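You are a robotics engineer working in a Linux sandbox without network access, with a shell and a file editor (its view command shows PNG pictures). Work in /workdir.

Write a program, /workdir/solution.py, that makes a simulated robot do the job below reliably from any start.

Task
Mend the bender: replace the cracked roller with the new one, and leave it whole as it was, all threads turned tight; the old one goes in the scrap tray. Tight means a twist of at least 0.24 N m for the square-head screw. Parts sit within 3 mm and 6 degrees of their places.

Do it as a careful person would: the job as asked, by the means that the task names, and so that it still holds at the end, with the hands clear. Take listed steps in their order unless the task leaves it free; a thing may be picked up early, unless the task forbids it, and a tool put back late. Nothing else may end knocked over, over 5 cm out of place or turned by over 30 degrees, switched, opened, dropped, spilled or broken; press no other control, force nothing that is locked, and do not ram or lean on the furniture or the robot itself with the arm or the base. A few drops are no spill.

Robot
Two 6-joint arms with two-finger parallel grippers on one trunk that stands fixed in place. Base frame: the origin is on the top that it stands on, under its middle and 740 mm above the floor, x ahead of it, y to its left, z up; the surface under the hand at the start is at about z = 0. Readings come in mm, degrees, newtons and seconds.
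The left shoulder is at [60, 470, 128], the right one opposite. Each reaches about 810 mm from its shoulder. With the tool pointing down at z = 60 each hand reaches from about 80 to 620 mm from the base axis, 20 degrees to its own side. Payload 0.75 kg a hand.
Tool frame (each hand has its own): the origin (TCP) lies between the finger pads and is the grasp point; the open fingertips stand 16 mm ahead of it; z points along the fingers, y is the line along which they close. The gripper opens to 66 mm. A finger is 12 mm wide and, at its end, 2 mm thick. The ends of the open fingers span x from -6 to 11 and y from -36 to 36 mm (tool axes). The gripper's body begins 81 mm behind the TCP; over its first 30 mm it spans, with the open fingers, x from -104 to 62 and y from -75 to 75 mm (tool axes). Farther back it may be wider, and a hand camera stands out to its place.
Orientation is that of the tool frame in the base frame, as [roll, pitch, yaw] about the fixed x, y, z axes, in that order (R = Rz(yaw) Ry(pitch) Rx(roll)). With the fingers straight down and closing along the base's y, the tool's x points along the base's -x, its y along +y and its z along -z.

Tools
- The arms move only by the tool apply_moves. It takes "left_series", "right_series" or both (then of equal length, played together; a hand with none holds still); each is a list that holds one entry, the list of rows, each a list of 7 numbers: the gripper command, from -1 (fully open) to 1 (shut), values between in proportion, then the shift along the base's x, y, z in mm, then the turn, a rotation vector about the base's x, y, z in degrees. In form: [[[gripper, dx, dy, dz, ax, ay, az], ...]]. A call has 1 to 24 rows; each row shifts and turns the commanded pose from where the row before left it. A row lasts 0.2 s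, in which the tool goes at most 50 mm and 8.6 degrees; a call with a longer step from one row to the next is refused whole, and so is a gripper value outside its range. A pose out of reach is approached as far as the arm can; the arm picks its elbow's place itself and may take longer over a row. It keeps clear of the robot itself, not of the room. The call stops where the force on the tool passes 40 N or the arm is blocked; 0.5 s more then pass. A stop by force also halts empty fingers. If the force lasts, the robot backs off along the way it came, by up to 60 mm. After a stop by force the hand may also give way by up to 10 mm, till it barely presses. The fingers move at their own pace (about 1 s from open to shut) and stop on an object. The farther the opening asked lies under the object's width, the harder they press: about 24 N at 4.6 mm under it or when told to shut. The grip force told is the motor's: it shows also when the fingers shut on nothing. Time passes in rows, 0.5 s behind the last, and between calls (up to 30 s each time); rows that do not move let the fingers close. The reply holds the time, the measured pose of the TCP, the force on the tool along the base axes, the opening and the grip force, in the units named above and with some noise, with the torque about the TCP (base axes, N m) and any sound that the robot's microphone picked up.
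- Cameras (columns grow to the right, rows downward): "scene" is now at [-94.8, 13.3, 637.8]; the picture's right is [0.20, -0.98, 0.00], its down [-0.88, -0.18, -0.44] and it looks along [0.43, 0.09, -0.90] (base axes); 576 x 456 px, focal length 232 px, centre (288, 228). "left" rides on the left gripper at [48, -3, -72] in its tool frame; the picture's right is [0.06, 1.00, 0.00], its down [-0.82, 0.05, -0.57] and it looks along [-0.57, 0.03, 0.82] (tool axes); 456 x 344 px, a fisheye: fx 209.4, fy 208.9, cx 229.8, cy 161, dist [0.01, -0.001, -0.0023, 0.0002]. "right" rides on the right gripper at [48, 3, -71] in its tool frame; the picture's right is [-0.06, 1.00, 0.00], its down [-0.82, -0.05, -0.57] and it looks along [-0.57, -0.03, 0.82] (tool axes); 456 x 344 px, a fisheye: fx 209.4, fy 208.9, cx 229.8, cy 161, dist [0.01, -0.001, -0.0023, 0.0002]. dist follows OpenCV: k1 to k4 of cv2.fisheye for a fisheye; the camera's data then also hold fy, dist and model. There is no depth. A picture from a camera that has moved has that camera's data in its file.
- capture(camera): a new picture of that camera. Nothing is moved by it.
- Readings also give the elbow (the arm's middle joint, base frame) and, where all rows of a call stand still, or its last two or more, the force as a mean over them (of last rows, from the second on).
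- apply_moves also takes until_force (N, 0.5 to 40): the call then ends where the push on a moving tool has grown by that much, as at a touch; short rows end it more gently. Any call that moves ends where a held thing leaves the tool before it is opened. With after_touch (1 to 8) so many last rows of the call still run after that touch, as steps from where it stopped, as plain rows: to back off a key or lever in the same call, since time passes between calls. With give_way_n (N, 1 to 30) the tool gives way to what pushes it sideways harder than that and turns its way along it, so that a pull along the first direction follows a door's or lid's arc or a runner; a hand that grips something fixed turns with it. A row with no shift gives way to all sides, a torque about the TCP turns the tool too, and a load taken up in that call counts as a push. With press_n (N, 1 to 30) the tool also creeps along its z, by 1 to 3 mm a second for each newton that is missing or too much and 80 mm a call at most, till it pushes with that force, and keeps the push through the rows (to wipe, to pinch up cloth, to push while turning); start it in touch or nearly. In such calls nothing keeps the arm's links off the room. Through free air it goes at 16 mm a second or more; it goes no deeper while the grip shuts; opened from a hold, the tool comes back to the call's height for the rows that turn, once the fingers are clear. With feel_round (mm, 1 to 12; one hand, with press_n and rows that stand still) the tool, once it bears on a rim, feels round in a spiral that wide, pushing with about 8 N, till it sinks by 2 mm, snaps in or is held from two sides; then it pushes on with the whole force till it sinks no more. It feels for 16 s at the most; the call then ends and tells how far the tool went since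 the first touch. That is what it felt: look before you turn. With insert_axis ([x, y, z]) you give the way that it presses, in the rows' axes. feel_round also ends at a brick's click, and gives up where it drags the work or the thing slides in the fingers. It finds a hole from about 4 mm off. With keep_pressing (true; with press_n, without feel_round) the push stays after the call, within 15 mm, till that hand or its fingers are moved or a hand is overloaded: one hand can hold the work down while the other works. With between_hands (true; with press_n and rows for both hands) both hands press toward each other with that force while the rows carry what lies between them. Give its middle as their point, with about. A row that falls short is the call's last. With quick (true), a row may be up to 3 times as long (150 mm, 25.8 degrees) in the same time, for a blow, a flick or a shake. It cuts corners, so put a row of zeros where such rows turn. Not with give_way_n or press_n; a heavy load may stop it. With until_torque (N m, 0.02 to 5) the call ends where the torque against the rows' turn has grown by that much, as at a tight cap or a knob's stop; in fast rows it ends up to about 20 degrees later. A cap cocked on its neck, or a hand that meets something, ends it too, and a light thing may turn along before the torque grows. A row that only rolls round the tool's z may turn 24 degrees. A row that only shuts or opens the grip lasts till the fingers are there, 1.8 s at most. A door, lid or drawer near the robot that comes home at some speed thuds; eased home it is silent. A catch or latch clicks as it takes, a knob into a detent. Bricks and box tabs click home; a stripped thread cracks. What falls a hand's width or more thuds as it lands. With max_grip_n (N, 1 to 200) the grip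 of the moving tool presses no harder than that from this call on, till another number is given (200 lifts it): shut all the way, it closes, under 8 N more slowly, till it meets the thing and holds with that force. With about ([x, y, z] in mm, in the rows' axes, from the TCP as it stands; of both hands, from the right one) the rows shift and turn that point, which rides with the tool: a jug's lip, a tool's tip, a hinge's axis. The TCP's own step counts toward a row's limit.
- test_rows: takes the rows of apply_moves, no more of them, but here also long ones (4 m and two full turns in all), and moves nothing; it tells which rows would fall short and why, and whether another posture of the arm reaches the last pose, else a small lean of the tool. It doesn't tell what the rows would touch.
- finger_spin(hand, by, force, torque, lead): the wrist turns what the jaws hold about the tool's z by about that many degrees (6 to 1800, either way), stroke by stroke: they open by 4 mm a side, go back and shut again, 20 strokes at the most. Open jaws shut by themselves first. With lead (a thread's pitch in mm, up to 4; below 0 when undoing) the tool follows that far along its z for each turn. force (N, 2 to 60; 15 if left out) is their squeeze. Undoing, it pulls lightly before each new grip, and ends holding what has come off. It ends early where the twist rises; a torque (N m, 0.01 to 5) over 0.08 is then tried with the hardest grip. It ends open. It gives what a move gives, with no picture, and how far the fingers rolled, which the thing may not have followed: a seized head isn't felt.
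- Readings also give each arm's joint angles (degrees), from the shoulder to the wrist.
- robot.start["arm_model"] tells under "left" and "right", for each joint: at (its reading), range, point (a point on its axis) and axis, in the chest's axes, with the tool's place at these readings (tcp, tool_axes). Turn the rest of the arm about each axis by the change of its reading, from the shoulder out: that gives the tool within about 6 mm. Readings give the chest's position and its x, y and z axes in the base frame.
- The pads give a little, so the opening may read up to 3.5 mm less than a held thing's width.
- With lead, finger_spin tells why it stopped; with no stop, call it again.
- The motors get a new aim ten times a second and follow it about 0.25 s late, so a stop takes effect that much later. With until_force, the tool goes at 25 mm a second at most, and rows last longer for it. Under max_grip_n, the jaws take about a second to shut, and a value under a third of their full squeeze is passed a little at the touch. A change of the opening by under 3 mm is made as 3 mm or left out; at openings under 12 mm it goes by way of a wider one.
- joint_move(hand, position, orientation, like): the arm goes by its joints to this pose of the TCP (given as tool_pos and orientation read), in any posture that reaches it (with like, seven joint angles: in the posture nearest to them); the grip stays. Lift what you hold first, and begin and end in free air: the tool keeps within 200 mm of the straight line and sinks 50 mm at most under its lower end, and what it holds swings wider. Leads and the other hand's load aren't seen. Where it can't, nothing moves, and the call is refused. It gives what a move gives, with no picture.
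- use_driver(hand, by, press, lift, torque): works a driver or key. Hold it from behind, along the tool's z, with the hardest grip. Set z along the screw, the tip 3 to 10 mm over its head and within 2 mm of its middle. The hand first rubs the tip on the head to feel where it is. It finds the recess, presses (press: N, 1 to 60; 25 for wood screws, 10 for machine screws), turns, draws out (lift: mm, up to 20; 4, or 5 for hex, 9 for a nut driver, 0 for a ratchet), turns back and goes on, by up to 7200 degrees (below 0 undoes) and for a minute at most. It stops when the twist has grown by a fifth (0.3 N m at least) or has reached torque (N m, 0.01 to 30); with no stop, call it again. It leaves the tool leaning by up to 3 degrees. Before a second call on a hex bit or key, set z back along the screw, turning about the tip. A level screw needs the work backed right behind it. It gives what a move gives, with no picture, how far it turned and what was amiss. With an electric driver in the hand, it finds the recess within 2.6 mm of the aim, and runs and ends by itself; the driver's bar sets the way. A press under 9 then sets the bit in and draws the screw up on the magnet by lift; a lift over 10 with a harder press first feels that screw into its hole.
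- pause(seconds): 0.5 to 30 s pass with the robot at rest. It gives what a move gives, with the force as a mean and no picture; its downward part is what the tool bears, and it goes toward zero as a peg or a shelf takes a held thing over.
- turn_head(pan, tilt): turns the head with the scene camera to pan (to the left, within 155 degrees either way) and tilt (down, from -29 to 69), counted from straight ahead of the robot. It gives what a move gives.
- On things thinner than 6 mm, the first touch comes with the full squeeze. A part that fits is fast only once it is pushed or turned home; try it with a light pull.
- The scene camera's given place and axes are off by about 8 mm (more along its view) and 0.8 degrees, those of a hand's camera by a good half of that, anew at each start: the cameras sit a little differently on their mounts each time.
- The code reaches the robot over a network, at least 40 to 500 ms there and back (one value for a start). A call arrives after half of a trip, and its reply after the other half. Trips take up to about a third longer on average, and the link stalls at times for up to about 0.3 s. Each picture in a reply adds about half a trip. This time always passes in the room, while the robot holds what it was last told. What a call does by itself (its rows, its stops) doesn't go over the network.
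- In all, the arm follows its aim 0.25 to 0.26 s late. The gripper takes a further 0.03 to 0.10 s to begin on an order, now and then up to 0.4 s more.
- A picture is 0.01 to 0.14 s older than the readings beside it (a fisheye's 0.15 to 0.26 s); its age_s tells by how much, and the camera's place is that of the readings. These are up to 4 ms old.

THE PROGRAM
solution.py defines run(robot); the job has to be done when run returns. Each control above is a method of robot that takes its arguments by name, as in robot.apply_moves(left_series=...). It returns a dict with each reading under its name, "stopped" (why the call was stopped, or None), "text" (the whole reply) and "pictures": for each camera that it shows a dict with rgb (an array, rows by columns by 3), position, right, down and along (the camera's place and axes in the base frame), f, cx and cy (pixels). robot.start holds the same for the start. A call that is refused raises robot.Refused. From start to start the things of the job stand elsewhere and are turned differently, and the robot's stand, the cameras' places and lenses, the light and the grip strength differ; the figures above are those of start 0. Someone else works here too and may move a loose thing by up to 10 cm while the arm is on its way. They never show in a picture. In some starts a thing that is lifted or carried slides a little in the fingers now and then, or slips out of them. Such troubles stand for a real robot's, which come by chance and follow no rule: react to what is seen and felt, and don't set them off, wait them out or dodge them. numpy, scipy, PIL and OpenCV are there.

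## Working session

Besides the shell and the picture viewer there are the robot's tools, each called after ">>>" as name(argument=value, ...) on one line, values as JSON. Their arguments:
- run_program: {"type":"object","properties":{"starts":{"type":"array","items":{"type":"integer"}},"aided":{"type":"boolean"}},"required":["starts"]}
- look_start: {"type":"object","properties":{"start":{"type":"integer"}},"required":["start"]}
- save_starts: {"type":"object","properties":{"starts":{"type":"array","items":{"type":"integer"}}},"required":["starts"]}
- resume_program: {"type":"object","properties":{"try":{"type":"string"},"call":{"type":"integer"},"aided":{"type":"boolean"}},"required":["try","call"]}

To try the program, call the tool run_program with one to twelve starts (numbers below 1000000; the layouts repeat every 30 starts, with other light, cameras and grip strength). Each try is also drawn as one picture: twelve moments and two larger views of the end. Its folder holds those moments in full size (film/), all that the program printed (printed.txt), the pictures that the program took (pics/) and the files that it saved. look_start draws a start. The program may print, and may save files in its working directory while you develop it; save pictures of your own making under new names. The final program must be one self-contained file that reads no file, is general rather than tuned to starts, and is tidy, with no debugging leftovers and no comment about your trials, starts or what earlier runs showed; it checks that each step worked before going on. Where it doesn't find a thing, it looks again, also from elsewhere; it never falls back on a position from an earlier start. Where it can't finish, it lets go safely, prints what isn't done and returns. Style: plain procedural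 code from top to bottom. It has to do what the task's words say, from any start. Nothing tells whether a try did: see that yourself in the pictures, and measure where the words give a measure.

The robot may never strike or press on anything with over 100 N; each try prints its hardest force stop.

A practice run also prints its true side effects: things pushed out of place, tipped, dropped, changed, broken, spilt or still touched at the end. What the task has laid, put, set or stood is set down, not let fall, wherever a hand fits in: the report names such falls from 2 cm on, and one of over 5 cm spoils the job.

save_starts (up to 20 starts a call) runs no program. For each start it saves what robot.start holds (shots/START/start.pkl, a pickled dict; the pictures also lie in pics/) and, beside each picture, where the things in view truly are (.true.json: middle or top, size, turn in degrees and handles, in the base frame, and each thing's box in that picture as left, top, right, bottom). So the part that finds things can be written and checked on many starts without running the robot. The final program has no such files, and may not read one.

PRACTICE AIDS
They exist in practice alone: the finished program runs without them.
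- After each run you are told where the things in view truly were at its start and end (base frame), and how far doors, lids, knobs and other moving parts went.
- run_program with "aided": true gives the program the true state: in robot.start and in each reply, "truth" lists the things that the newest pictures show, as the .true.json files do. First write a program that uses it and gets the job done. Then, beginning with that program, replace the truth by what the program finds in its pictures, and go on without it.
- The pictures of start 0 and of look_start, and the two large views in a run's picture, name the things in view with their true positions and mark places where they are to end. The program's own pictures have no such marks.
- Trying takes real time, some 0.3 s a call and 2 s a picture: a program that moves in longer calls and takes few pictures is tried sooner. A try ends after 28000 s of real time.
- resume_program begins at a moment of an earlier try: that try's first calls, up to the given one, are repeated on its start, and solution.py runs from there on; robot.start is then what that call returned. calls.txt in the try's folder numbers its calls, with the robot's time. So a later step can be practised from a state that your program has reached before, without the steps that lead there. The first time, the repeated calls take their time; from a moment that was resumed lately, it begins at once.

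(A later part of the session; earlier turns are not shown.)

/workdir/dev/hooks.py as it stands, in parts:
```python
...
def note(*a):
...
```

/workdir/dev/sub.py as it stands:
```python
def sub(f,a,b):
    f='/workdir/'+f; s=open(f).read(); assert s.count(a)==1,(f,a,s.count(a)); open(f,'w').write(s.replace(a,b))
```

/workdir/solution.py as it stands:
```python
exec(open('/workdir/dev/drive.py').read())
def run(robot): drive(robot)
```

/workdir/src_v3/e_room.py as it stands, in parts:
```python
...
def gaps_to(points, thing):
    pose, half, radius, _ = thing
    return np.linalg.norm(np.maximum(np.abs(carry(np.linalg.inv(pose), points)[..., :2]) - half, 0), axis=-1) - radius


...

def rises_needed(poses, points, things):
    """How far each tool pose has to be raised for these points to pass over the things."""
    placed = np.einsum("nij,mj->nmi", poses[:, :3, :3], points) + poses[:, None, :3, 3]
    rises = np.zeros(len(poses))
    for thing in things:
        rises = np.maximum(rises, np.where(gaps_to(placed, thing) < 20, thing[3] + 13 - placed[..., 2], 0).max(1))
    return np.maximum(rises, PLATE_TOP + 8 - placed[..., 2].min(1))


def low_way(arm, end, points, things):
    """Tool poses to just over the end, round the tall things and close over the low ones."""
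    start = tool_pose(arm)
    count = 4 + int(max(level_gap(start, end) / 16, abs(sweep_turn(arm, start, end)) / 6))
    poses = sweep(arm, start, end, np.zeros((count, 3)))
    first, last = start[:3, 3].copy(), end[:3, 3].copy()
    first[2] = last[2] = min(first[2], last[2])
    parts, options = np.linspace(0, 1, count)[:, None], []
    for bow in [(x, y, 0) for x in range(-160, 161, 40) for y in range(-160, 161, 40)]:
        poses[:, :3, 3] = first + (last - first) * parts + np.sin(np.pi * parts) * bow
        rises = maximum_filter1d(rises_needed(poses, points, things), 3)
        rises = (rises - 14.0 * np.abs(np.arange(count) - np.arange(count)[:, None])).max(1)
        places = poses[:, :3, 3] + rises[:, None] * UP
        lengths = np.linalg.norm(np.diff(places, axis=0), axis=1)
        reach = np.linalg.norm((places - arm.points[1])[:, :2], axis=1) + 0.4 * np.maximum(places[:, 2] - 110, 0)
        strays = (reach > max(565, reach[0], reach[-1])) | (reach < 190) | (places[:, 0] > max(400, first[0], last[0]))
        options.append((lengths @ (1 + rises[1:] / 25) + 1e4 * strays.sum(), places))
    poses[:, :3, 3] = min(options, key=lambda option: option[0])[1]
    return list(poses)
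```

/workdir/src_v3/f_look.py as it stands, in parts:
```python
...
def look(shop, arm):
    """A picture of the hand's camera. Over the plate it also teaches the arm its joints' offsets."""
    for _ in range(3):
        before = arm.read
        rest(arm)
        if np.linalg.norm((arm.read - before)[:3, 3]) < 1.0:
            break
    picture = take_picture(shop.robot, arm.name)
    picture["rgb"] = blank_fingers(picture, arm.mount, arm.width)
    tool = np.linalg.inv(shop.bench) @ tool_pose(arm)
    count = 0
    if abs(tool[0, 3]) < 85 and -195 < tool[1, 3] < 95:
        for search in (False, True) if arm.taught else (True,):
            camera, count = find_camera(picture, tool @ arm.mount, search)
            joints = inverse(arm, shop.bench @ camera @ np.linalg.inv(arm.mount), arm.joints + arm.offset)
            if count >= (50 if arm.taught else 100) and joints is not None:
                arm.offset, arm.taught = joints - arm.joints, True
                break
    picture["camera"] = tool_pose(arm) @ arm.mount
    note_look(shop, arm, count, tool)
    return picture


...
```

```bash
cd /workdir && sed -n 281,600p src/g_job.py
```

```text
def lift_lever(shop, arm):
    """Grip the lever and lift it level till its eye is above the post."""
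    grip = shop.lever @ LEVER_GRIP
    set_jaws(arm, 48)
    settle_within(arm, lifted(grip, 22), 2.0)
    come_down(arm, grip)
    check_grip(arm, BAR_WIDTH, set_jaws(arm, 0))
    look(shop, arm)
    arm.held, arm.load = np.linalg.inv(tool_pose(arm)) @ shop.lever, 5.4
    level = frame(shop.lever[:3, 3] * (1, 1, 0), (0, 0, heading_of(shop.lever)))
    for height in (26, 30, 34):
        check_grip(arm, BAR_WIDTH, put(arm, lifted(level, height)))
        see_held_lever(shop, arm)
        if shop.lever[2, 3] > 20:
            return True
    check_grip(arm, BAR_WIDTH, put(arm, level))
    let_go(arm, 48)
    return False


def put_lever_aside(shop, arm):
    aside = shop.bench @ ASIDE
    check_grip(arm, BAR_WIDTH, put(arm, lifted(aside, 25), 10.0))
    see_held_lever(shop, arm)
    check_grip(arm, BAR_WIDTH, put(arm, lifted(aside, -3)))
    shop.lever = held_pose(arm)
    let_go(arm, 48)


def lies_at(lever, goal, slack, angle):
    return level_gap(lever, goal) < slack and abs(wrap(heading_of(lever) - heading_of(goal))) < angle and lever[2, 3] < 4


def take_lever_off(shop):
    arm = find_lever(shop)
    if lies_at(shop.lever, shop.bench @ ASIDE, 12, 10):
        return True
    if lift_lever(shop, arm):
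        put_lever_aside(shop, arm)
    else:
        shop.undone = THREAD - 360
        undo_screw(shop)
    return False


def straighten_lever(shop, arm):
    """Shut the jaws on the bar where it should lie, which swings it there about the post."""
    grip = shop.bench @ frame((0, -32, 3)) @ LEVER_GRIP
    set_jaws(arm, OPENING)
    travel(arm, lifted(grip, 22))
    look(shop, arm)
    settle_within(arm, lifted(grip, 22), 0.8)
    come_down(arm, grip)
    set_jaws(arm, 17)
    let_go(arm, 48)


def put_lever_back(shop):
    arm = find_lever(shop)
    if lies_at(shop.lever, shop.bench, 2.8, 9):
        if abs(carry(np.linalg.inv(shop.bench) @ shop.lever, (0, -95, 0))[0]) < 1.5 + 0.1 * shop.attempt:
            return True
        straighten_lever(shop, arm)
    elif lift_lever(shop, arm):
        hover = shop.bench @ frame((0, -0.5, 21))
        check_grip(arm, BAR_WIDTH, put(arm, lifted(hover, 4), 10.0))
        see_held_lever(shop, arm)
        line_up(arm, hover, 34, BAR_WIDTH, lambda: see_held_lever(shop, arm))
        for along in (0, 6, -5, 3, 0):         # sliding to and fro takes the eye off the post's rim
            check_grip(arm, BAR_WIDTH, put(arm, shop.bench @ frame((0, along, -1)), 4.0))
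            note('slide', (held_pose(arm) - shop.bench)[:3, 3], arm)
        shop.lever = shop.bench
        let_go(arm, 48)
    return False


# ---------------------------------------------------------------- the rollers

ROLLER_WIDTH = 49.8
ROLLER_POINTS = np.vstack([25 * outward(np.arange(0.0, 360, 45)), np.zeros(3)])


def roller_grips(pose, lean=0):
    middle = carry(pose, 11 * UP) + 2 * UP
    return [pointing_down(middle, heading) @ frame(turn=(0, lean, 0)) @ frame((-2, 0, -10)) for heading in range(0, 360, 15)]


def choose_grip(shop, age, goal):
    """The arm and the grip for the roller: upright, and by an arm that also reaches the goal, if that can be."""
    things = obstacles(shop, without=[age, "post"])
    able = [arm for arm in shop.arms if best_pose(shop, [arm], roller_grips(goal), things)]
    for arms, leans, near in ((able, [0], things), (shop.arms, [0], things), (shop.arms, [-20, 20], things),
                              (shop.arms, [-35, 35], things), (shop.arms, [0], [thing for thing in things if thing[3] > 100])):
        choice = best_pose(shop, arms, [grip for lean in leans for grip in roller_grips(shop.rollers[age], lean)], near)
        if choice:
            return choice
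    raise Trouble(f"no hand gets at the {age} roller")


def see_lying_roller(shop, arm, age):
    """Measure the roller under the hand; returns how far it is from where it was thought to be."""
    near = frame(shop.rollers[age][:3, 3] * (1, 1, 0))
    pose = see_roller(look(shop, arm), age, near, 125, (0, 6, 12, 22, 34, 46), 2)
    if pose is None:
        raise Trouble(f"the {arm.name} hand's camera does not find the {age} roller")
    shop.rollers[age] = pose
    return level_gap(pose, near)


def go_over_roller(shop, age, goal):
    """Find the things on the table anew and bring an open hand just over the roller; returns the arm and its grip."""
    for arm in shop.arms:
        park(arm)
    shop.tray, shop.key = spot_from_head(shop, "tray"), spot_from_head(shop, "key", needed=False)
    for name in shop.loose:
        pose = spot_from_head(shop, name, needed=name == age)
        shop.rollers.update({} if pose is None else {name: pose})
    for _ in range(5):
        arm, grip = choose_grip(shop, age, goal())
        set_jaws(use(shop, arm), OPENING)
        travel(arm, within_reach(arm, lifted(grip, 115)))
        for slack in (20, 6):
            before = shop.rollers[age]
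            strayed = see_lying_roller(shop, arm, age) > slack
            grip = moved(grip, carry(shop.rollers[age], 11 * UP) - carry(before, 11 * UP))
            grip = lifted(grip, max(0.0, 20 - grip[2, 3]))
            if strayed or elbow_room(carry(grip, hand_points(OPENING)), obstacles(shop, without=[age, "post"])) <= 0:
                break
            check_way(arm, go(arm, lifted(grip, 45)))
        else:
            return arm, grip
    raise Trouble(f"no grip is found on the {age} roller")


def see_held_roller(shop, arm, age, tilt=4.0):
    picture = look(shop, arm)
    pose = see_roller(picture, age, held_pose(arm), 46, (-10, -5, 0, 5), tilt)
    if pose is not None:
        arm.held = np.linalg.inv(tool_pose(arm)) @ pose


def take_roller(shop, arm, age, grip):
    settle_within(arm, lifted(grip, 26), 2.0)
    come_down(arm, grip)
    check_grip(arm, ROLLER_WIDTH, set_jaws(arm, 0))
    arm.held, arm.load = np.linalg.inv(tool_pose(arm)) @ shop.rollers[age], 2.8
    shop.loose.add(age)
    see_held_roller(shop, arm, age, 0.5)


def pose_to_place(shop, arm, age, place):
    """The tool pose with the most room that stands the held roller on this place; None if there is none."""
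    poses = [place @ frame(turn=(0, 0, heading)) @ np.linalg.inv(arm.held) for heading in range(0, 360, 15)]
    choice = best_pose(shop, [arm], poses, obstacles(shop, without=[age, "post"]))
    return choice and choice[1]


def carry_roller(shop, arm, age, end):
    """Lift the roller and carry it to just over this tool pose."""
    points = np.vstack([hand_points(ROLLER_WIDTH), carry(arm.held, ROLLER_POINTS)])
    way = low_way(arm, end, points, obstacles(shop, without=[age]))
    for extra in (0, 6):
        check_grip(arm, ROLLER_WIDTH, go(arm, lifted(way[0], extra), 6.0))
        if tool_pose(arm)[2, 3] > way[0][2, 3] - 5:
            break
    check_grip(arm, ROLLER_WIDTH, follow(arm, way_through(arm, way[1:])))
    see_held_roller(shop, arm, age)


def upright(arm, place):
    """The held roller's pose when it stands on this place, turned as it is now."""
    return frame(place[:3, 3], (0, 0, heading_of(held_pose(arm))))


def set_roller_down(shop, arm, age, place):
    place = upright(arm, place)
    check_grip(arm, ROLLER_WIDTH, put(arm, lifted(place, 10)))
    check_grip(arm, ROLLER_WIDTH, put(arm, lifted(place, -3), 4.0))
    note('down', held_pose(arm)[:3, 3], arm)
    shop.rollers[age] = place
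    let_go(arm, 62, 45)


def hand_over(shop, giver, age, goal):
    """Set the held roller down where the other arm reaches it too, near the way to the goal."""
    taker = next(arm for arm in shop.arms if arm is not giver)
    things, here = obstacles(shop, without=[age]), shop.rollers[age]
    places = [frame((x, y, 0)) for x in range(110, 400, 20) for y in range(-80, 81, 20)]
    for place in sorted(places, key=lambda p: level_gap(p, here) + level_gap(p, goal) + abs(p[1, 3])):
        if elbow_room(carry(place, ROLLER_POINTS), things) > 22 and best_pose(shop, [taker], roller_grips(place), things):
            end = pose_to_place(shop, giver, age, place)
            if end is not None:
                carry_roller(shop, giver, age, end)
                return set_roller_down(shop, giver, age, place)
    raise Trouble("there is no place to hand the roller over")


def in_tray(shop, pose):
    return (np.abs((np.linalg.inv(shop.tray) @ pose)[:2, 3]) < (58, 43)).all()


def scrap_old_roller(shop):
    if "old" in shop.loose:
        for arm in shop.arms:
            park(arm)
        shop.tray, shop.rollers["old"] = spot_from_head(shop, "tray"), spot_from_head(shop, "old")
        if in_tray(shop, shop.rollers["old"]):
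            return True
    arm, grip = go_over_roller(shop, "old", lambda: lifted(shop.tray, 4))
    take_roller(shop, arm, "old", grip)
    for _ in range(3):
        floor = lifted(shop.tray, 4)
        end = pose_to_place(shop, arm, "old", floor)
        if end is None:
            hand_over(shop, arm, "old", floor)
            return False
        carry_roller(shop, arm, "old", lifted(end, 44))
        shop.tray = see_tray(look(shop, arm), shop.tray)
        if level_gap(shop.tray, floor) < 20:
            set_roller_down(shop, arm, "old", floor)
            return False
    raise Trouble("the scrap tray does not stay put")


def lower_over_post(shop, arm, seat):
    """Line the held roller up with the post and slide it down; returns whether it went on."""
    for nudge in STAR:
        target = moved(seat, 2 * nudge)
        if posture(arm, lifted(target, 47) @ np.linalg.inv(arm.held), 14) is None:
            break
        line_up(arm, lifted(target, 43), 0, ROLLER_WIDTH, lambda: see_held_roller(shop, arm, "new"))
        for slide in STAR:
            check_grip(arm, ROLLER_WIDTH, put(arm, moved(target, 3 * slide + 26 * UP), 4.0))
            note('slide', (held_pose(arm) - seat)[:3, 3], arm)
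            if held_pose(arm)[2, 3] < POST_TOP - 4.5:
                break
        see_held_roller(shop, arm, "new")
        note('mouth', (held_pose(arm) - seat)[:3, 3], arm)
        if held_pose(arm)[2, 3] < POST_TOP - 3.5:
            for push in (2, 7):
                check_grip(arm, ROLLER_WIDTH, put(arm, lifted(target, -push)))
                note('seat', (held_pose(arm) - seat)[:3, 3], arm)
                if held_pose(arm)[2, 3] < seat[2, 3] + 3:
                    break
            return True
        check_grip(arm, ROLLER_WIDTH, put(arm, lifted(target, 47)))
    return False


def fit_new_roller(shop):
    def is_seated():
        return level_gap(shop.rollers["new"], seat) < 3 and shop.rollers["new"][2, 3] < PLATE_TOP + 4

    seat = lifted(shop.bench, PLATE_TOP)
    arm, grip = go_over_roller(shop, "new", lambda: seat)
    if is_seated():
        return True
    take_roller(shop, arm, "new", grip)
    end = pose_to_place(shop, arm, "new", seat)
    if end is None:
        hand_over(shop, arm, "new", seat)
        return False
    carry_roller(shop, arm, "new", end)
    if not lower_over_post(shop, arm, upright(arm, seat)):
        hand_over(shop, arm, "new", seat)
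        return False
    shop.rollers["new"] = seat
    let_go(arm, 62, 60)
    see_lying_roller(shop, arm, "new")
    return is_seated()


# ---------------------------------------------------------------- the job

STEPS = [("find the bender", survey, 3), ("undo the screw", undo_screw, 4), ("take the lever off", take_lever_off, 8),
         ("put the cracked roller in the scrap tray", scrap_old_roller, 9), ("fit the new roller", fit_new_roller, 9),
         ("put the lever back", put_lever_back, 12), ("run the screw in", run_screw_in, 9), ("tighten the screw", tighten_screw, 6)]


def keep_trying(shop, step, attempts):
    """Run a step till it has seen or felt that it is done."""
    for shop.attempt in range(attempts):
        try:
            if step(shop):
                return True
        except (Trouble, shop.robot.Refused) as trouble:
            print(f"Setback: {trouble}.")
            note_trouble(trouble)
            for arm in shop.arms:
                with suppress(Trouble, shop.robot.Refused):
                    free_hand(arm)
    return False


def run(robot):
    shop = SimpleNamespace(robot=robot, arms=[make_arm(robot, "left"), make_arm(robot, "right")], head=None,
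                           scene_error=np.zeros(3), undone=0.0, loose={"new"})
    for done, (_, step, attempts) in enumerate(STEPS):
        if not keep_trying(shop, step, attempts):
            print("Not done:", "; ".join(what for what, _, _ in STEPS[done:]) + ".")
            break
    else:
        print("The bender is mended.")
    for arm in shop.arms:
        with suppress(Trouble, robot.Refused):
            park(arm)
```

```bash
cd /workdir && cat dev/drive.py dev/hooks.py dev/lib.py dev/brief.sh dev/lg.sh; ls dev; ls runs | tail -5
```

```text
exec(open('/workdir/dev/lib.py').read())
exec(open('/workdir/dev/hooks.py').read())
import traceback
def note_look(shop,arm,count,before):
    META[-1].update(camera=tool_pose(arm)@arm.mount,tool=tool_pose(arm),n=count,bench=shop.bench,width=arm.width)
    jump=((np.linalg.inv(shop.bench)@tool_pose(arm))-before)[:3,3]
    if count and (count<60 or np.abs(jump).max()>3): note('look n',count,'jump',jump)
    BENCH[0]=shop.bench
BENCH=[None]; TB=[None]; SL=open('settle.txt','a')
def note_settle(arm,e,sense,pose): print(f'#{CALLS[0]}',arm.name,'e',e.round(2),'sense',sense,'sag',arm.sag.round(2),'xyz',(tool_pose(arm)-pose)[:3,3].round(1),'h',round(heading_of(pose)),'z',round(pose[2,3]),arm.load,file=SL,flush=True)
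def note_part(name,pose,score,share):
    t=TRUTH.get({'old':'cracked roller','new':'new roller','disc':'cover disc','lever':'bending lever'}[name]); e=''
    if t:
        if TB[0] is None: TB[0]=frame(np.array(TRUTH['bending lever']['centre'])*[1,1,0]+[0,95,0])
        P=TB[0]@np.linalg.inv(BENCH[0])@pose
        if name=='lever':
            T=frame(t['centre'],(0,0,t['yaw']+90))@frame((0,95.25,-32)); T[2,3]=TRUTH['cover disc']['centre'][2]-50.5
            e=f"err {(carry(P,(0,0,32))-T[:3,3]-(0,0,32)).round(1)} yaw {wrap(heading_of(P)-heading_of(T)):.1f} tilt {tilt_of(P):.1f}/{t['tilt']}"
        else: e=f"err {(carry(P,(0,0,50.5 if name=='disc' else 11))-t['centre']).round(1)} tilt {tilt_of(P):.1f}/{t['tilt']}"
        if name=='disc': s=TRUTH['square-head screw']; e+=f" screw {np.array(s['centre'])-t['centre']} {s['tilt']}"
    note(' see',name,(np.linalg.inv(BENCH[0])@pose)[:3,3],f'{score:.2f} {share:.2f}',e)
def note_trouble(e): note('TROUBLE',e,[f'{f.name}:{f.lineno}' for f in traceback.extract_tb(e.__traceback__)][1:])
def drive(robot,resume=None,first=0,until=99,hook=None):
    robot=Spy(robot)
    for t in robot.start.get('truth',[]) or []: TRUTH[t['name']]=t
    try:
        if resume: shop=revive(robot,f'/workdir/runs/{resume}/snap_{first}.pkl'); TB[0]=shop.TB
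        else: shop = SimpleNamespace(robot=robot, arms=[make_arm(robot, "left"), make_arm(robot, "right")], head=None, scene_error=np.zeros(3), undone=0.0, loose={"new"})
        if TB[0] is None and 'bending lever' in TRUTH: TB[0]=frame(np.array(TRUTH['bending lever']['centre'])*[1,1,0]+[0,95,0])
        shop.TB=TB[0]
        if hook: hook(shop)
        for k,(what,step,n) in enumerate(STEPS):
            if k<first or k>=until: continue
            snapshot(shop,k)
            if not keep_trying(shop,step,n): print('NOT DONE',what); note('NOT DONE',what); break
        for arm in shop.arms:
            with suppress(Trouble,robot.Refused): park(arm)
        note('END')
    finally: dump()
def breakaway(shop):
    arm = use(shop, nearest_arm(shop, shop.bench))
    middle = np.mean(stroke_ends(shop, arm))
    heading = middle + wrap(shop.flats - middle, 90)
    travel(arm, screw_grip(shop, heading - 12, 105))
    for _ in range(4):
        roll(arm, 3); note('free',arm)
    come_down_on_screw(shop, arm, screw_grip(shop, heading, TIGHT_GRIP + 0.5, 1.5), 0.8)
    set_jaws(arm, 0)
    for _ in range(20):
        roll(arm, 2); rest(arm); take_picture(shop.robot,arm.name); note('back',arm,TRUTH['square-head screw'])
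    let_go(arm,40); return True
def mz(arm,n=4):
    t=[arm.torque[2]]
    for _ in range(n):
        r=arm.robot.pause(seconds=0.5); take_readings(arm,r); t.append(arm.torque[2])
    return np.array(t),r
def curve(shop):
    arm = use(shop, nearest_arm(shop, shop.bench))
    heading = np.mean(stroke_ends(shop, arm)); heading=90*round(heading/90)
    look_from(shop,arm, screw_grip(shop, heading, 125))
    for d in (-4,-4,4,4):
        roll(arm, d); t,r=mz(arm); note('free',d,t*100,round(t.mean(),3))
    come_down_on_screw(shop, arm, screw_grip(shop, heading, TIGHT_GRIP + 0.5, 1.5), 0.8)
    set_jaws(arm, 0)
    for d in [-4]*6+[4]*10+[-4]*10:
        roll(arm, d); h=heading_of(tool_pose(arm)); w=arm.width; t,r=mz(arm,7); take_picture(shop.robot,'scene'); note(d,t*100,f'h {h:.1f} {heading_of(tool_pose(arm)):.1f} w {w} {arm.width}',TRUTH['square-head screw']['yaw'])
    let_go(arm,40); return True
# dev logging: wraps the robot, keeps truth and per-picture data
import inspect
TRUTH={}; META=[]; CALLS=[0]; NOW=[0]
def note(*a):
    o=[]
    for x in a:
        if isinstance(x,SimpleNamespace):
            T=tool_pose(x); o.append(f"[{x.name} {T[:3,3].round(1)} z{(T[:2,2]*57.3).round(1)} h{heading_of(T):.0f} F{x.force.round(0)} M{x.torque[2]:.2f} w{x.width}]")
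        elif isinstance(x,dict): o.append(f"{x.get('centre')} yaw {x.get('yaw')} tilt {x.get('tilt')}")
        elif isinstance(x,np.ndarray): o.append(str(x.round(1)))
        else: o.append(str(x))
    print(f'#{CALLS[0]} {NOW[0]:.0f}s',*o,file=LOG,flush=True)
LOG=open('log.txt','a')
class Spy:
    def __init__(s,r): s.r=r; s.start=r.start; s.Refused=r.Refused
    def __getattr__(s,n):
        f=getattr(s.r,n)
        def g(**k):
            out=f(**k); CALLS[0]+=1; NOW[0]=out.get('time_s',NOW[0])
            for t in out.get('truth',[]) or []: TRUTH[t['name']]=t
            if n=='capture':
                META.append(dict(call=CALLS[0],name=k['camera'],pic={a:(np.array(b,np.uint8) if a=='rgb' else b) for a,b in out['pictures'][k['camera']].items()},truth={t['name']:t for t in out.get('truth',[]) or []},stack=[x.function for x in inspect.stack()[1:8]]))
            if out.get('stopped'): note('STOP',n,out['stopped'])
            for l in out.get('text','').split('\n'):
                if any(w in l.lower() for w in ('sound','heard','short','reach')): note('TEXT',l[:200])
            return out
        return g
def dump():
    pickle.dump(META,open('meta.pkl','wb'))
def snapshot(shop,tag):
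    d=dict(vars(shop)); d.pop('robot'); d['arms']=[{k:v for k,v in vars(a).items() if k!='robot'} for a in shop.arms]
    pickle.dump((d,CALLS[0],dict(TRUTH)),open(f'snap_{tag}.pkl','wb')); note('SNAP',tag)
def revive(robot,path):
    d,CALLS[0],t=pickle.load(open(path,'rb')); TRUTH.update(t)
    d['arms']=[SimpleNamespace(robot=robot,**a) for a in d['arms']]
    return SimpleNamespace(robot=robot,**d)
import glob as _g
for _f in sorted(_g.glob('/workdir/src/[a-y]_*.py')): exec(compile(open(_f).read(),_f,'exec'))
import pickle, json, time, os, sys
from PIL import Image
np.set_printoptions(linewidth=200,suppress=True,precision=2)
def start_of(i):
    s=pickle.load(open(f'/workdir/shots/{i}/start.pkl','rb'))
    for p in s['pictures'].values(): p['rgb']=p['rgb'].astype(np.float32)
    return s
def truth_of(i): return {t['name']:t for t in json.load(open(f'/workdir/shots/{i}/pics/000_scene.true.json'))['things']}
def loadpic(path):
    p=json.load(open(path.replace('.png','.json'))); p['rgb']=np.array(Image.open(path).convert('RGB')).astype(np.float32); return p
#!/bin/bash
# usage: brief.sh runprefix -> one line a try
for d in /workdir/runs/$1_*; do f=$d/log.txt
echo "$(basename $d) lev $(grep -c 'lever match' $f) mouth $(grep -c mouth $f) down $(grep -c 'down \[' $f) flats $(grep -c flats $f) in $(grep -c ' in [0-9]' $f) | $(grep SNAP $f | awk '{printf "%s ",$2}')"
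grep "TROUBLE\|NOT DONE\|STOP" $f | grep -v "torque grew" | sed 's/stopped in row/row/; s/; the commanded.*//' | cut -c1-190 | sed 's/^/     /'
done
#!/bin/bash
# usage: lg.sh run  -> compact log
grep -v " spot \| undo \|lever match\|seat True" /workdir/runs/$1/log.txt | sed 's/stopped in row/row/; s/; the commanded.*//' | cut -c1-${2:-150}
__pycache__
aided.py
an1.py
an2.py
ba.py
ba2.py
brief.sh
cam.py
col.py
data.py
drive.py
exp.py
fing.py
fing2.py
hooks.py
kin.py
lg.sh
lib.py
mont.py
rect.py
show.py
solution_dev.py
sub.py
t_disc.py
t_key.py
t_l2.py
t_lev.py
t_lever.py
t_off.py
t_plate.py
t_roll.py
t_scene.py
037_start37
037_start38
037_start39
037_start40
037_start41
```

```bash
cd /workdir && cp -r src src_v4 && grep -n "thing\[3\] > 100\|pole" src/*.py; grep -n "TROUBLE" -B12 -A12 runs/037_start36/log.txt | cut -c1-200 | head -80; cat dev/sub.py
```

```text
src/e_room.py:11:        "pole": [block(frame(), 0, 0, 22, 900), block(frame(), 0, 0, 50, 25)],
src/g_job.py:374:                              (shop.arms, [-35, 35], things), (shop.arms, [0], [thing for thing in things if thing[3] > 100])):
41-#130 208s see tray [433.7 221.3   0. ] 0.5571916232638889
42-#132 211s down [440.5 213.9   4.7] [left [437.8 213.   27. ] z[2.2 0. ] h20 F[-1.  0.  9.] M0.01 w49.5]
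43-#137 220s spot tray [440.5 214.    0. ] 80.0
44-#138 220s spot old [442. 207.   0.] 0.0
45-#138 220s SNAP 4
46-#139 220s spot tray [440.5 214.    0. ] 80.0
47-#140 220s spot key [ 269.6 -316.1    0. ] 60.0
48-#141 220s spot new [ 72. -96.   0.] 0.0
49-#142 220s spot old [442. 207.   0.] 0.0
50-#146 228s  see new [-239.7 -145.4   -1.6] 0.85 0.92 err [-0.6 -0.3 -1.6] tilt 0.5/0
51-#149 231s  see new [-239.6 -145.9    1.8] 0.80 0.98 err [-0.7 -0.7  1.8] tilt 1.0/0
52-#155 239s  see new [-241.7 -146.4    2.4] 0.59 0.81 err [-0.8 -1.2  2.4] tilt 0.9/0
53:#155 239s TROUBLE the right hand does not reach [ 66. -98. 407.] ['fit_new_roller:544', 'carry_roller:444', 'go:149', 'way_through:143']
54-#156 241s STOP apply_moves stopped in row 2 (right hand): the force on the tool changed by as much as was asked; the commanded pose now lies on the row's line, as far along as the tool got
55-#162 250s spot tray [440.5 214.    0. ] 80.0
56-#163 250s spot key [ 269.6 -316.1    0. ] 60.0
57-#164 250s spot new [ 70. -98.   0.] 0.0
58-#165 250s spot old [442. 207.   0.] 0.0
59-#170 258s  see new [-241.8 -147.5   -0.9] 0.89 0.99 err [-0.6 -1.3 -0.9] tilt 1.6/0
60-#174 262s  see new [-241.2 -147.     1. ] 0.82 0.97 err [-0.4 -1.   1. ] tilt 0.9/0
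61-#180 270s  see new [-241.9 -147.8    2.2] 0.59 0.89 err [-0.1 -1.6  2.2] tilt 1.1/0
62-#184 278s look n 117 jump [-0.5  3.  -0.7]
63-#184 278s  see new [ 0.   0.6 58.7] 0.65 0.89 err [ 0.6 -0.2  0.7] tilt 2.4/1
64-#187 281s  see new [-0.9 -2.3 49.7] 0.70 0.78 err [-0.2 -0.   0.7] tilt 2.1/2
65-#187 281s hover [-0.9 -2.3 -5.3] [-1.3 -1.7  0.2]
def sub(f,a,b):
    f='/workdir/'+f; s=open(f).read(); assert s.count(a)==1,(f,a,s.count(a)); open(f,'w').write(s.replace(a,b))
```

```bash
cd /workdir && python3 - <<'E'
exec(open('dev/sub.py').read())
sub('src/e_room.py','''def rises_needed(poses, points, things):
    """How far each tool pose has to be raised for these points to pass over the things."""
    placed = np.einsum("nij,mj->nmi", poses[:, :3, :3], points) + poses[:, None, :3, 3]
    rises = np.zeros(len(poses))
    for thing in things:
        rises = np.maximum(rises, np.where(gaps_to(placed, thing) < 20, thing[3] + 13 - placed[..., 2], 0).max(1))
    return np.maximum(rises, PLATE_TOP + 8 - placed[..., 2].min(1))
''','''def clearing(poses, points, things):
    """How far each tool pose has to rise for these points to pass over the low things, and how they crowd the tall ones."""
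    placed = np.einsum("nij,mj->nmi", poses[:, :3, :3], points) + poses[:, None, :3, 3]
    rises, crowding = np.maximum(0, PLATE_TOP + 8 - placed[..., 2].min(1)), 0.0
    for thing in things:
        gaps, top = gaps_to(placed, thing), thing[3]
        if top > CRUISE:
            crowding += np.maximum(0, 22 - gaps).sum()
        else:
            rises = np.maximum(rises, np.where(gaps < 20, top + 13 - placed[..., 2], 0).max(1))
    return rises, crowding
''')
sub('src/e_room.py','''        rises = maximum_filter1d(rises_needed(poses, points, things), 3)
        rises = (rises - 14.0''','''        rises, crowding = clearing(poses, points, things)
        rises = (maximum_filter1d(rises, 3) - 14.0''')
sub('src/e_room.py','''(1 + rises[1:] / 25) + 1e4''','''(1 + rises[1:] / 25) + 100 * crowding + 1e4''')
E
cat > dev/build.py <<'E'
import glob,re
txt=[]
for f in sorted(glob.glob('/workdir/src/[a-y]_*.py')):
    s=open(f).read()
    s=''.join(l for l in s.splitlines(True) if not re.match(r'\s*note(_\w+)?\(',l))
    txt.append(s.strip('\n'))
s='\n\n\n'.join(txt)+'\n'
s=s.replace('    count = 0\n','')
s=re.sub(r'\n{4,}','\n\n\n',s)
open('/workdir/dev/final.py','w').write(s)
print(len(s.splitlines()),'lines; longest',max(map(len,s.splitlines())))
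E
python3 dev/build.py; python3 -m pyflakes dev/final.py 2>&1 | head; grep -n "note\|count = 0" dev/final.py
```

```text
1444 lines; longest 132
python3.13: No module named pyflakes
```

```bash
cd /workdir && cp dev/final.py solution.py && python3 -c "
import ast,builtins
src=open('solution.py').read(); t=ast.parse(src)
names={n.id for n in ast.walk(t) if isinstance(n,ast.Name) and isinstance(n.ctx,ast.Load)}
defs={n.name for n in ast.walk(t) if isinstance(n,(ast.FunctionDef,ast.ClassDef))}
stores={n.id for n in ast.walk(t) if isinstance(n,ast.Name) and isinstance(n.ctx,ast.Store)}
args={a.arg for n in ast.walk(t) if isinstance(n,ast.arguments) for a in n.args+([n.kwarg] if n.kwarg else [])}
imps={(a.asname or a.name) for n in ast.walk(t) if isinstance(n,(ast.Import,ast.ImportFrom)) for a in n.names}
print('undefined',names-defs-stores-args-imps-set(dir(builtins)))
print('unused',(defs|stores|imps)-names)
"
```

```text
undefined {'trouble'}
unused {'tilt_of', '_'}
```

>>> run_program(starts=[66,68,71,73,89,63])

```text
start 66: the program ran to its end; ended at 482 s after 319 calls; force stops 0; side effects: none; picture: runs/038_start66/film.png
truly, at the start (base frame, mm): new roller middle [66.0, -100.0, 11.0], turned -13.0 degrees; bending lever middle [305.0, -50.0, 32.0], turned -90.0 degrees; cover disc middle [305.0, 45.0, 51.0], turned -90.0 degrees; square-head screw middle [305.0, 45.0, 55.0], turned -90.0 degrees; cracked roller middle [305.0, 45.0, 23.0], turned -90.0 degrees; bender scrap top [433.0, 220.0, 4.0], turned -100.0 degrees; scrap tray middle [433.0, 220.0, 18.0], turned -100.0 degrees; box key middle [266.0, -319.0, 63.0], turned -113.0 degrees; leaflet middle [631.0, -122.0, 133.0], turned -79.0 degrees; key stand middle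 [266.0, -319.0, 14.0], turned -113.0 degrees
truly, at the end (base frame, mm): new roller middle [305.0, 45.0, 23.0], turned -101.0 degrees; bending lever middle [304.0, -50.0, 32.0], turned -90.0 degrees; cover disc middle [304.0, 46.0, 51.0], turned -90.0 degrees; square-head screw middle [305.0, 45.0, 55.0], turned -28.0 degrees; cracked roller middle [440.0, 221.0, 15.0], turned 110.0 degrees; bender scrap top [433.0, 220.0, 4.0], turned -100.0 degrees; box key middle [266.0, -319.0, 63.0], turned -113.0 degrees; key stand middle [266.0, -319.0, 14.0], turned -113.0 degrees; scrap tray middle [433.0, 220.0, 18.0], turned -100.0 degrees
The screw was twisted with 0.42 N m.
The bender is mended.

start 68: the program ran to its end; ended at 540 s after 356 calls; force stops 0; side effects: none; picture: runs/038_start68/film.png
truly, at the start (base frame, mm): new roller middle [55.0, -95.0, 11.0], turned -7.0 degrees; bending lever middle [255.0, -100.0, 32.0], turned -90.0 degrees; cover disc middle [255.0, -5.0, 51.0], turned -90.0 degrees; square-head screw middle [255.0, -5.0, 55.0], turned -90.0 degrees; cracked roller middle [255.0, -5.0, 23.0], turned -90.0 degrees; bender scrap top [245.0, 243.0, 4.0], turned -74.0 degrees; box key middle [403.0, -321.0, 63.0], turned -58.0 degrees; leaflet middle [502.0, 13.0, 133.0], turned -104.0 degrees; key stand middle [403.0, -321.0, 14.0], turned -58.0 degrees; scrap tray middle [245.0, 243.0, 18.0], turned -74.0 degrees
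truly, at the end (base frame, mm): new roller middle [255.0, -5.0, 23.0], turned 59.0 degrees; bending lever middle [254.0, -100.0, 32.0], turned -90.0 degrees; cover disc middle [255.0, -5.0, 51.0], turned -90.0 degrees; square-head screw middle [255.0, -5.0, 55.0], turned -29.0 degrees; cracked roller middle [255.0, 249.0, 15.0], turned -90.0 degrees; bender scrap top [245.0, 243.0, 4.0], turned -74.0 degrees; box key middle [403.0, -321.0, 63.0], turned -58.0 degrees; scrap tray middle [245.0, 243.0, 18.0], turned -74.0 degrees; key stand middle [403.0, -321.0, 14.0], turned -58.0 degrees
Setback: the right jaws stand at 13.4 mm instead of 49.8 mm.
The screw was twisted with 0.43 N m.
The bender is mended.

start 71: the program ran to its end; ended at 513 s after 333 calls; force stops 0; side effects: none; picture: runs/038_start71/film.png
truly, at the start (base frame, mm): new roller middle [96.0, -48.0, 11.0], turned -133.0 degrees; bending lever middle [305.0, 50.0, 32.0], turned -90.0 degrees; cover disc middle [305.0, 145.0, 51.0], turned -90.0 degrees; square-head screw middle [305.0, 145.0, 55.0], turned -90.0 degrees; cracked roller middle [305.0, 145.0, 23.0], turned -90.0 degrees; bender scrap top [384.0, 388.0, 4.0], turned -111.0 degrees; scrap tray middle [384.0, 388.0, 18.0], turned -111.0 degrees; box key middle [377.0, -157.0, 63.0], turned -80.0 degrees; reinforcing bar middle [345.0, -774.0, 17.0], turned -90.0 degrees; key stand middle [377.0, -157.0, 14.0], turned -80.0 degrees; bar rack middle [345.0, -795.0, 10.0], turned -90.0 degrees; reinforcing bar middle [345.0, -816.0, 17.0], turned -90.0 degrees
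truly, at the end (base frame, mm): new roller middle [305.0, 144.0, 23.0], turned -88.0 degrees; bending lever middle [305.0, 50.0, 32.0], turned -90.0 degrees; cover disc middle [306.0, 144.0, 51.0], turned -90.0 degrees; square-head screw middle [305.0, 145.0, 55.0], turned -29.0 degrees; cracked roller middle [401.0, 388.0, 15.0], turned 160.0 degrees; bender scrap top [384.0, 388.0, 4.0], turned -111.0 degrees; scrap tray middle [384.0, 388.0, 18.0], turned -111.0 degrees; box key middle [377.0, -157.0, 63.0], turned -80.0 degrees; key stand middle [377.0, -157.0, 14.0], turned -80.0 degrees
Setback: the left jaws stand at 9.3 mm instead of 49.8 mm.
The screw was twisted with 0.47 N m.
The bender is mended.

start 73: the program ran to its end; ended at 531 s after 308 calls; force stops 0; side effects: none; picture: runs/038_start73/film.png
truly, at the start (base frame, mm): new roller middle [122.0, 28.0, 11.0], turned 46.0 degrees; bending lever middle [255.0, -50.0, 32.0], turned -90.0 degrees; cover disc middle [255.0, 45.0, 51.0], turned -90.0 degrees; square-head screw middle [255.0, 45.0, 55.0], turned -90.0 degrees; cracked roller middle [255.0, 45.0, 23.0], turned -90.0 degrees; bender scrap top [234.0, 234.0, 4.0], turned -88.0 degrees; box key middle [324.0, -241.0, 63.0], turned -76.0 degrees; key stand middle [324.0, -241.0, 14.0], turned -76.0 degrees; leaflet middle [566.0, 56.0, 133.0], turned -98.0 degrees; scrap tray middle [234.0, 234.0, 18.0], turned -88.0 degrees
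truly, at the end (base frame, mm): new roller middle [255.0, 45.0, 23.0], turned 84.0 degrees; bending lever middle [255.0, -50.0, 32.0], turned -90.0 degrees; cover disc middle [255.0, 46.0, 51.0], turned -91.0 degrees; square-head screw middle [255.0, 45.0, 55.0], turned -29.0 degrees; cracked roller middle [242.0, 235.0, 15.0], turned -105.0 degrees; bender scrap top [234.0, 234.0, 4.0], turned -88.0 degrees; box key middle [324.0, -241.0, 63.0], turned -76.0 degrees; scrap tray middle [234.0, 234.0, 18.0], turned -88.0 degrees; key stand middle [324.0, -241.0, 14.0], turned -76.0 degrees
The screw was twisted with 0.43 N m.
The bender is mended.

start 89: the program ran to its end; ended at 464 s after 306 calls; force stops 0; side effects: none; picture: runs/038_start89/film.png
truly, at the start (base frame, mm): new roller middle [95.0, -91.0, 11.0], turned 127.0 degrees; bending lever middle [255.0, -50.0, 32.0], turned -90.0 degrees; cover disc middle [255.0, 45.0, 51.0], turned -90.0 degrees; square-head screw middle [255.0, 45.0, 55.0], turned -90.0 degrees; cracked roller middle [255.0, 45.0, 23.0], turned -90.0 degrees; bender scrap top [213.0, 288.0, 4.0], turned -117.0 degrees; scrap tray middle [213.0, 288.0, 18.0], turned -117.0 degrees; box key middle [300.0, -308.0, 63.0], turned -86.0 degrees; leaflet middle [604.0, -61.0, 133.0], turned -93.0 degrees; key stand middle [300.0, -308.0, 14.0], turned -86.0 degrees
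truly, at the end (base frame, mm): new roller middle [255.0, 46.0, 23.0], turned 178.0 degrees; bending lever middle [254.0, -50.0, 32.0], turned -90.0 degrees; cover disc middle [255.0, 46.0, 51.0], turned -90.0 degrees; square-head screw middle [255.0, 45.0, 55.0], turned -28.0 degrees; cracked roller middle [221.0, 289.0, 15.0], turned -100.0 degrees; bender scrap top [213.0, 288.0, 4.0], turned -117.0 degrees; box key middle [300.0, -308.0, 63.0], turned -86.0 degrees; key stand middle [300.0, -308.0, 14.0], turned -86.0 degrees; scrap tray middle [213.0, 288.0, 18.0], turned -117.0 degrees
The screw was twisted with 0.45 N m.
The bender is mended.

start 63: the program ran to its end; ended at 401 s after 297 calls; force stops 0; side effects: none; picture: runs/038_start63/film.png
truly, at the start (base frame, mm): new roller middle [400.0, -41.0, 11.0], turned 175.0 degrees; bending lever middle [305.0, 0.0, 32.0], turned -90.0 degrees; cover disc middle [305.0, 95.0, 51.0], turned -90.0 degrees; square-head screw middle [305.0, 95.0, 55.0], turned -90.0 degrees; cracked roller middle [305.0, 95.0, 23.0], turned -90.0 degrees; bender scrap top [418.0, 273.0, 4.0], turned -63.0 degrees; box key middle [346.0, -268.0, 63.0], turned -100.0 degrees; scrap tray middle [418.0, 273.0, 18.0], turned -63.0 degrees; key stand middle [346.0, -268.0, 14.0], turned -100.0 degrees; leaflet middle [636.0, 24.0, 133.0], turned -85.0 degrees
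truly, at the end (base frame, mm): new roller middle [189.0, -8.0, 11.0], turned 39.0 degrees; bending lever middle [330.0, -1.0, 32.0], turned -119.0 degrees; cover disc middle [378.0, 82.0, 49.0], turned -118.0 degrees; square-head screw middle [377.0, 82.0, 53.0], turned -37.0 degrees; cracked roller middle [433.0, 279.0, 15.0], turned 150.0 degrees; bender scrap top [418.0, 273.0, 4.0], turned -63.0 degrees; box key middle [346.0, -268.0, 63.0], turned -100.0 degrees; key stand middle [346.0, -268.0, 14.0], turned -100.0 degrees; scrap tray middle [418.0, 273.0, 18.0], turned -63.0 degrees
Setback: the left hand's camera does not find the new roller.
Setback: the left hand's camera does not find the new roller.
Setback: the left hand's camera does not find the new roller.
Setback: the left hand's camera does not find the new roller.
Setback: the left hand's camera does not find the new roller.
Setback: the left hand's camera does not find the new roller.
Setback: the left hand's camera does not find the new roller.
Setback: the left hand's camera does not find the new roller.
Not done: fit the new roller; put the lever back; run the screw in; tighten the screw.
```

View /workdir/runs/038_start63/film.png

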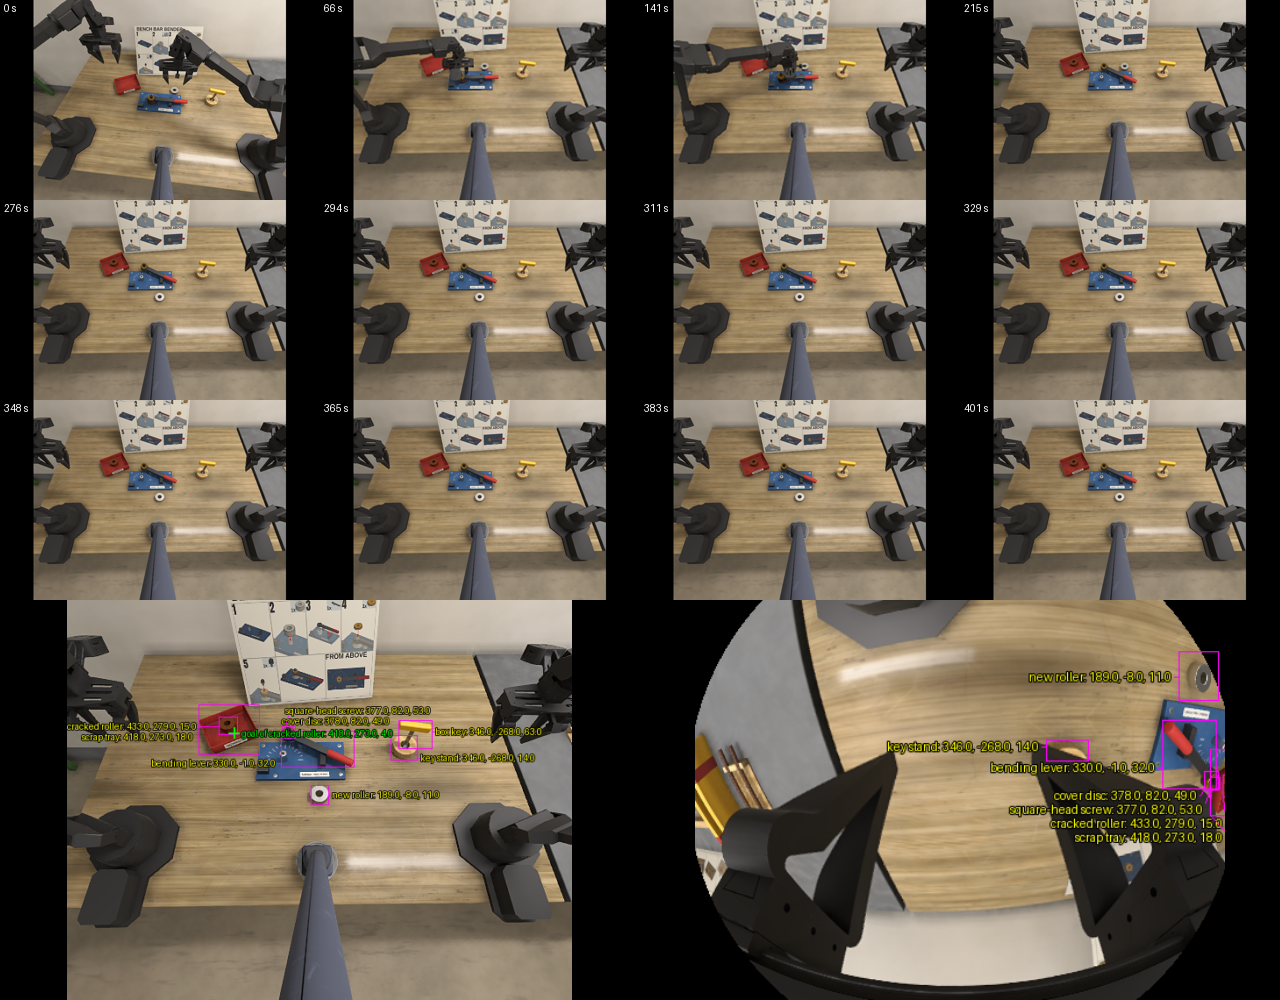

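```bash
cd /workdir && ls runs/038_start63 runs/038_start63/pics | tr '\n' ' ' | cut -c1-3000; echo; cat runs/038_start63/calls.txt | cut -c1-110 | sed -n '130,215p'; cat dev/mont.py dev/show.py
```

```text
runs/038_start63: calls.txt film film.png pics printed.txt solution.py  runs/038_start63/pics: 000_left.json 000_left.png 000_right.json 000_right.png 000_scene.json 000_scene.png 005_left.json 005_left.png 011_right.json 011_right.png 015_scene.json 015_scene.png 019_right.json 019_right.png 024_left.json 024_left.png 029_left.json 029_left.png 035_left.json 035_left.png 092_left.json 092_left.png 098_left.json 098_left.png 105_left.json 105_left.png 109_left.json 109_left.png 113_left.json 113_left.png 116_left.json 116_left.png 125_left.json 125_left.png 131_left.json 131_left.png 134_scene.json 134_scene.png 135_scene.json 135_scene.png 136_scene.json 136_scene.png 140_left.json 140_left.png 143_left.json 143_left.png 150_left.json 150_left.png 155_left.json 155_left.png 157_left.json 157_left.png 165_scene.json 165_scene.png 166_scene.json 166_scene.png 167_scene.json 167_scene.png 168_scene.json 168_scene.png 169_scene.json 169_scene.png 170_scene.json 170_scene.png 176_right.json 176_right.png 181_right.json 181_right.png 187_right.json 187_right.png 194_right.json 194_right.png 202_scene.json 202_scene.png 203_scene.json 203_scene.png 204_scene.json 204_scene.png 205_scene.json 205_scene.png 209_left.json 209_left.png 213_left.json 213_left.png 219_scene.json 219_scene.png 220_scene.json 220_scene.png 221_scene.json 221_scene.png 222_scene.json 222_scene.png 227_left.json 227_left.png 230_left.json 230_left.png 236_scene.json 236_scene.png 237_scene.json 237_scene.png 238_scene.json 238_scene.png 239_scene.json 239_scene.png 243_left.json 243_left.png 247_left.json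 247_left.png 253_scene.json 253_scene.png 254_scene.json 254_scene.png 255_scene.json 255_scene.png 256_scene.json 256_scene.png 261_left.json 261_left.png 264_left.json 264_left.png 270_scene.json 270_scene.png 271_scene.json 271_scene.png 272_scene.json 272_scene.png 273_scene.json 273_scene.png 278_left.json 278_left.png 282_left.json 282_left.png 288_scene.json 288_scene.png 289_scene.json 289_scene.png 290_scene.json 290_scene.png 291_scene.json 291_scene.png 295_left.json 295_left.png 298_left.json 298_left.png 303_scene.json 303_scene.png 304_scene.json 304_scene.png 305_scene.json 305_scene.png 306_scene.json 306_scene.png 311_left.json 311_left.png 314_left.json 314_left.png 319_scene.json 319_scene.png 320_scene.json 320_scene.png 321_scene.json 321_scene.png 322_scene.json 322_scene.png 327_left.json 327_left.png 330_left.json 330_left.png 

130 203.6 s apply_moves
131 205.0 s apply_moves
132 206.2 s apply_moves
133 207.9 s apply_moves
134 209.3 s apply_moves
135 214.3 s apply_moves
136 214.3 s capture
137 214.5 s capture
138 214.6 s capture
139 214.8 s capture
140 214.9 s capture
141 215.3 s capture
142 216.9 s apply_moves
143 222.2 s apply_moves
144 223.4 s apply_moves
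145 224.5 s pause
146 225.5 s pause
147 225.6 s capture
148 227.3 s apply_moves
149 228.4 s pause
150 229.4 s pause
151 229.5 s capture
152 230.9 s apply_moves
153 232.8 s apply_moves
154 234.4 s apply_moves
155 236.3 s apply_moves
156 237.3 s pause
157 237.4 s capture
158 240.2 s apply_moves
159 241.3 s apply_moves
160 246.7 s apply_moves
161 247.5 s apply_moves
162 248.5 s pause
163 248.6 s capture
164 249.6 s apply_moves
165 251.0 s apply_moves
166 252.2 s apply_moves
167 253.9 s apply_moves
168 255.3 s apply_moves
169 258.5 s apply_moves
170 258.5 s capture
171 258.7 s capture
172 258.8 s capture
173 259.2 s capture
174 260.4 s apply_moves
175 263.6 s apply_moves
176 264.6 s pause
177 264.7 s capture
178 266.5 s apply_moves
179 267.5 s pause
180 268.6 s pause
181 268.6 s capture
182 270.0 s apply_moves
183 271.8 s apply_moves
184 272.8 s apply_moves
185 275.9 s apply_moves
186 276.0 s capture
187 276.1 s capture
188 276.3 s capture
189 276.6 s capture
190 277.9 s apply_moves
191 281.1 s apply_moves
192 282.2 s pause
193 283.2 s pause
194 283.3 s capture
195 285.1 s apply_moves
196 286.1 s pause
197 286.2 s capture
198 287.6 s apply_moves
199 289.4 s apply_moves
200 290.3 s apply_moves
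201 293.5 s apply_moves
202 293.6 s capture
203 293.8 s capture
204 293.9 s capture
205 294.3 s capture
206 295.5 s apply_moves
207 298.8 s apply_moves
208 299.9 s pause
209 299.9 s capture
210 301.7 s apply_moves
211 302.8 s pause
212 303.8 s pause
213 303.9 s capture
214 305.3 s apply_moves
215 307.0 s apply_moves
import sys,glob
from PIL import Image, ImageDraw
def mont(files,out,cols=4,scale=1.0,crop=None):
    ims=[Image.open(f).convert('RGB') for f in files]
    if crop: ims=[i.crop(crop) for i in ims]
    w,h=int(ims[0].width*scale),int(ims[0].height*scale)
    rows=(len(ims)+cols-1)//cols
    M=Image.new('RGB',(w*cols,h*rows))
    for n,(i,f) in enumerate(zip(ims,files)):
        i=i.resize((w,h),Image.LANCZOS); ImageDraw.Draw(i).text((3,3),f.split('/')[-1],fill=(255,0,255))
        M.paste(i,(w*(n%cols),h*(n//cols)))
    M.save(out)
if __name__=='__main__':
    out=sys.argv[1]; cols=int(sys.argv[2]); scale=float(sys.argv[3])
    crop=None if sys.argv[4]=='-' else tuple(map(int,sys.argv[4].split(',')))
    mont(sys.argv[5:],out,cols,scale,crop)
# usage: show.py out cols scale run:call ...
import sys,pickle,numpy as np,cv2
from PIL import Image
out,cols,scale=sys.argv[1],int(sys.argv[2]),float(sys.argv[3]); ims=[]; C={}
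for a in sys.argv[4:]:
    r,cs=a.split(':')
    M=C.setdefault(r,pickle.load(open(f'/workdir/runs/{r}/meta.pkl','rb')))
    for c in cs.split(','):
        m=[m for m in M if m['call']==int(c)][0]
        im=cv2.resize(m['pic']['rgb'],None,fx=scale,fy=scale,interpolation=cv2.INTER_CUBIC); cv2.putText(im,f'{r} {c}',(4,14),0,.45,(255,255,0),1); ims.append(im)
h=max(i.shape[0] for i in ims); w=max(i.shape[1] for i in ims); S=np.zeros((h*((len(ims)+cols-1)//cols),w*cols,3),np.uint8)
for k,i in enumerate(ims): S[k//cols*h:k//cols*h+i.shape[0],k%cols*w:k%cols*w+i.shape[1]]=i
Image.fromarray(S).save(out)
```

```bash
cd /workdir && P=runs/038_start63/pics; python3 dev/mont.py /tmp/m.png 3 1.0 - $P/181_right.png $P/187_right.png $P/209_left.png $P/213_left.png $P/227_left.png $P/230_left.png; cat $P/213_left.json
```

```text
{"position": [149.6, 9.9, 130.7], "right": [0.4935, 0.8668, 0.0713], "down": [0.6637, -0.4284, 0.6131], "along": [0.562, -0.2553, -0.7868], "f": 209.4, "cx": 229.8, "cy": 161.0, "fy": 208.9, "dist": [0.01, -0.001, -0.0023, 0.0002], "model": "fisheye", "age_s": 0.239}
```

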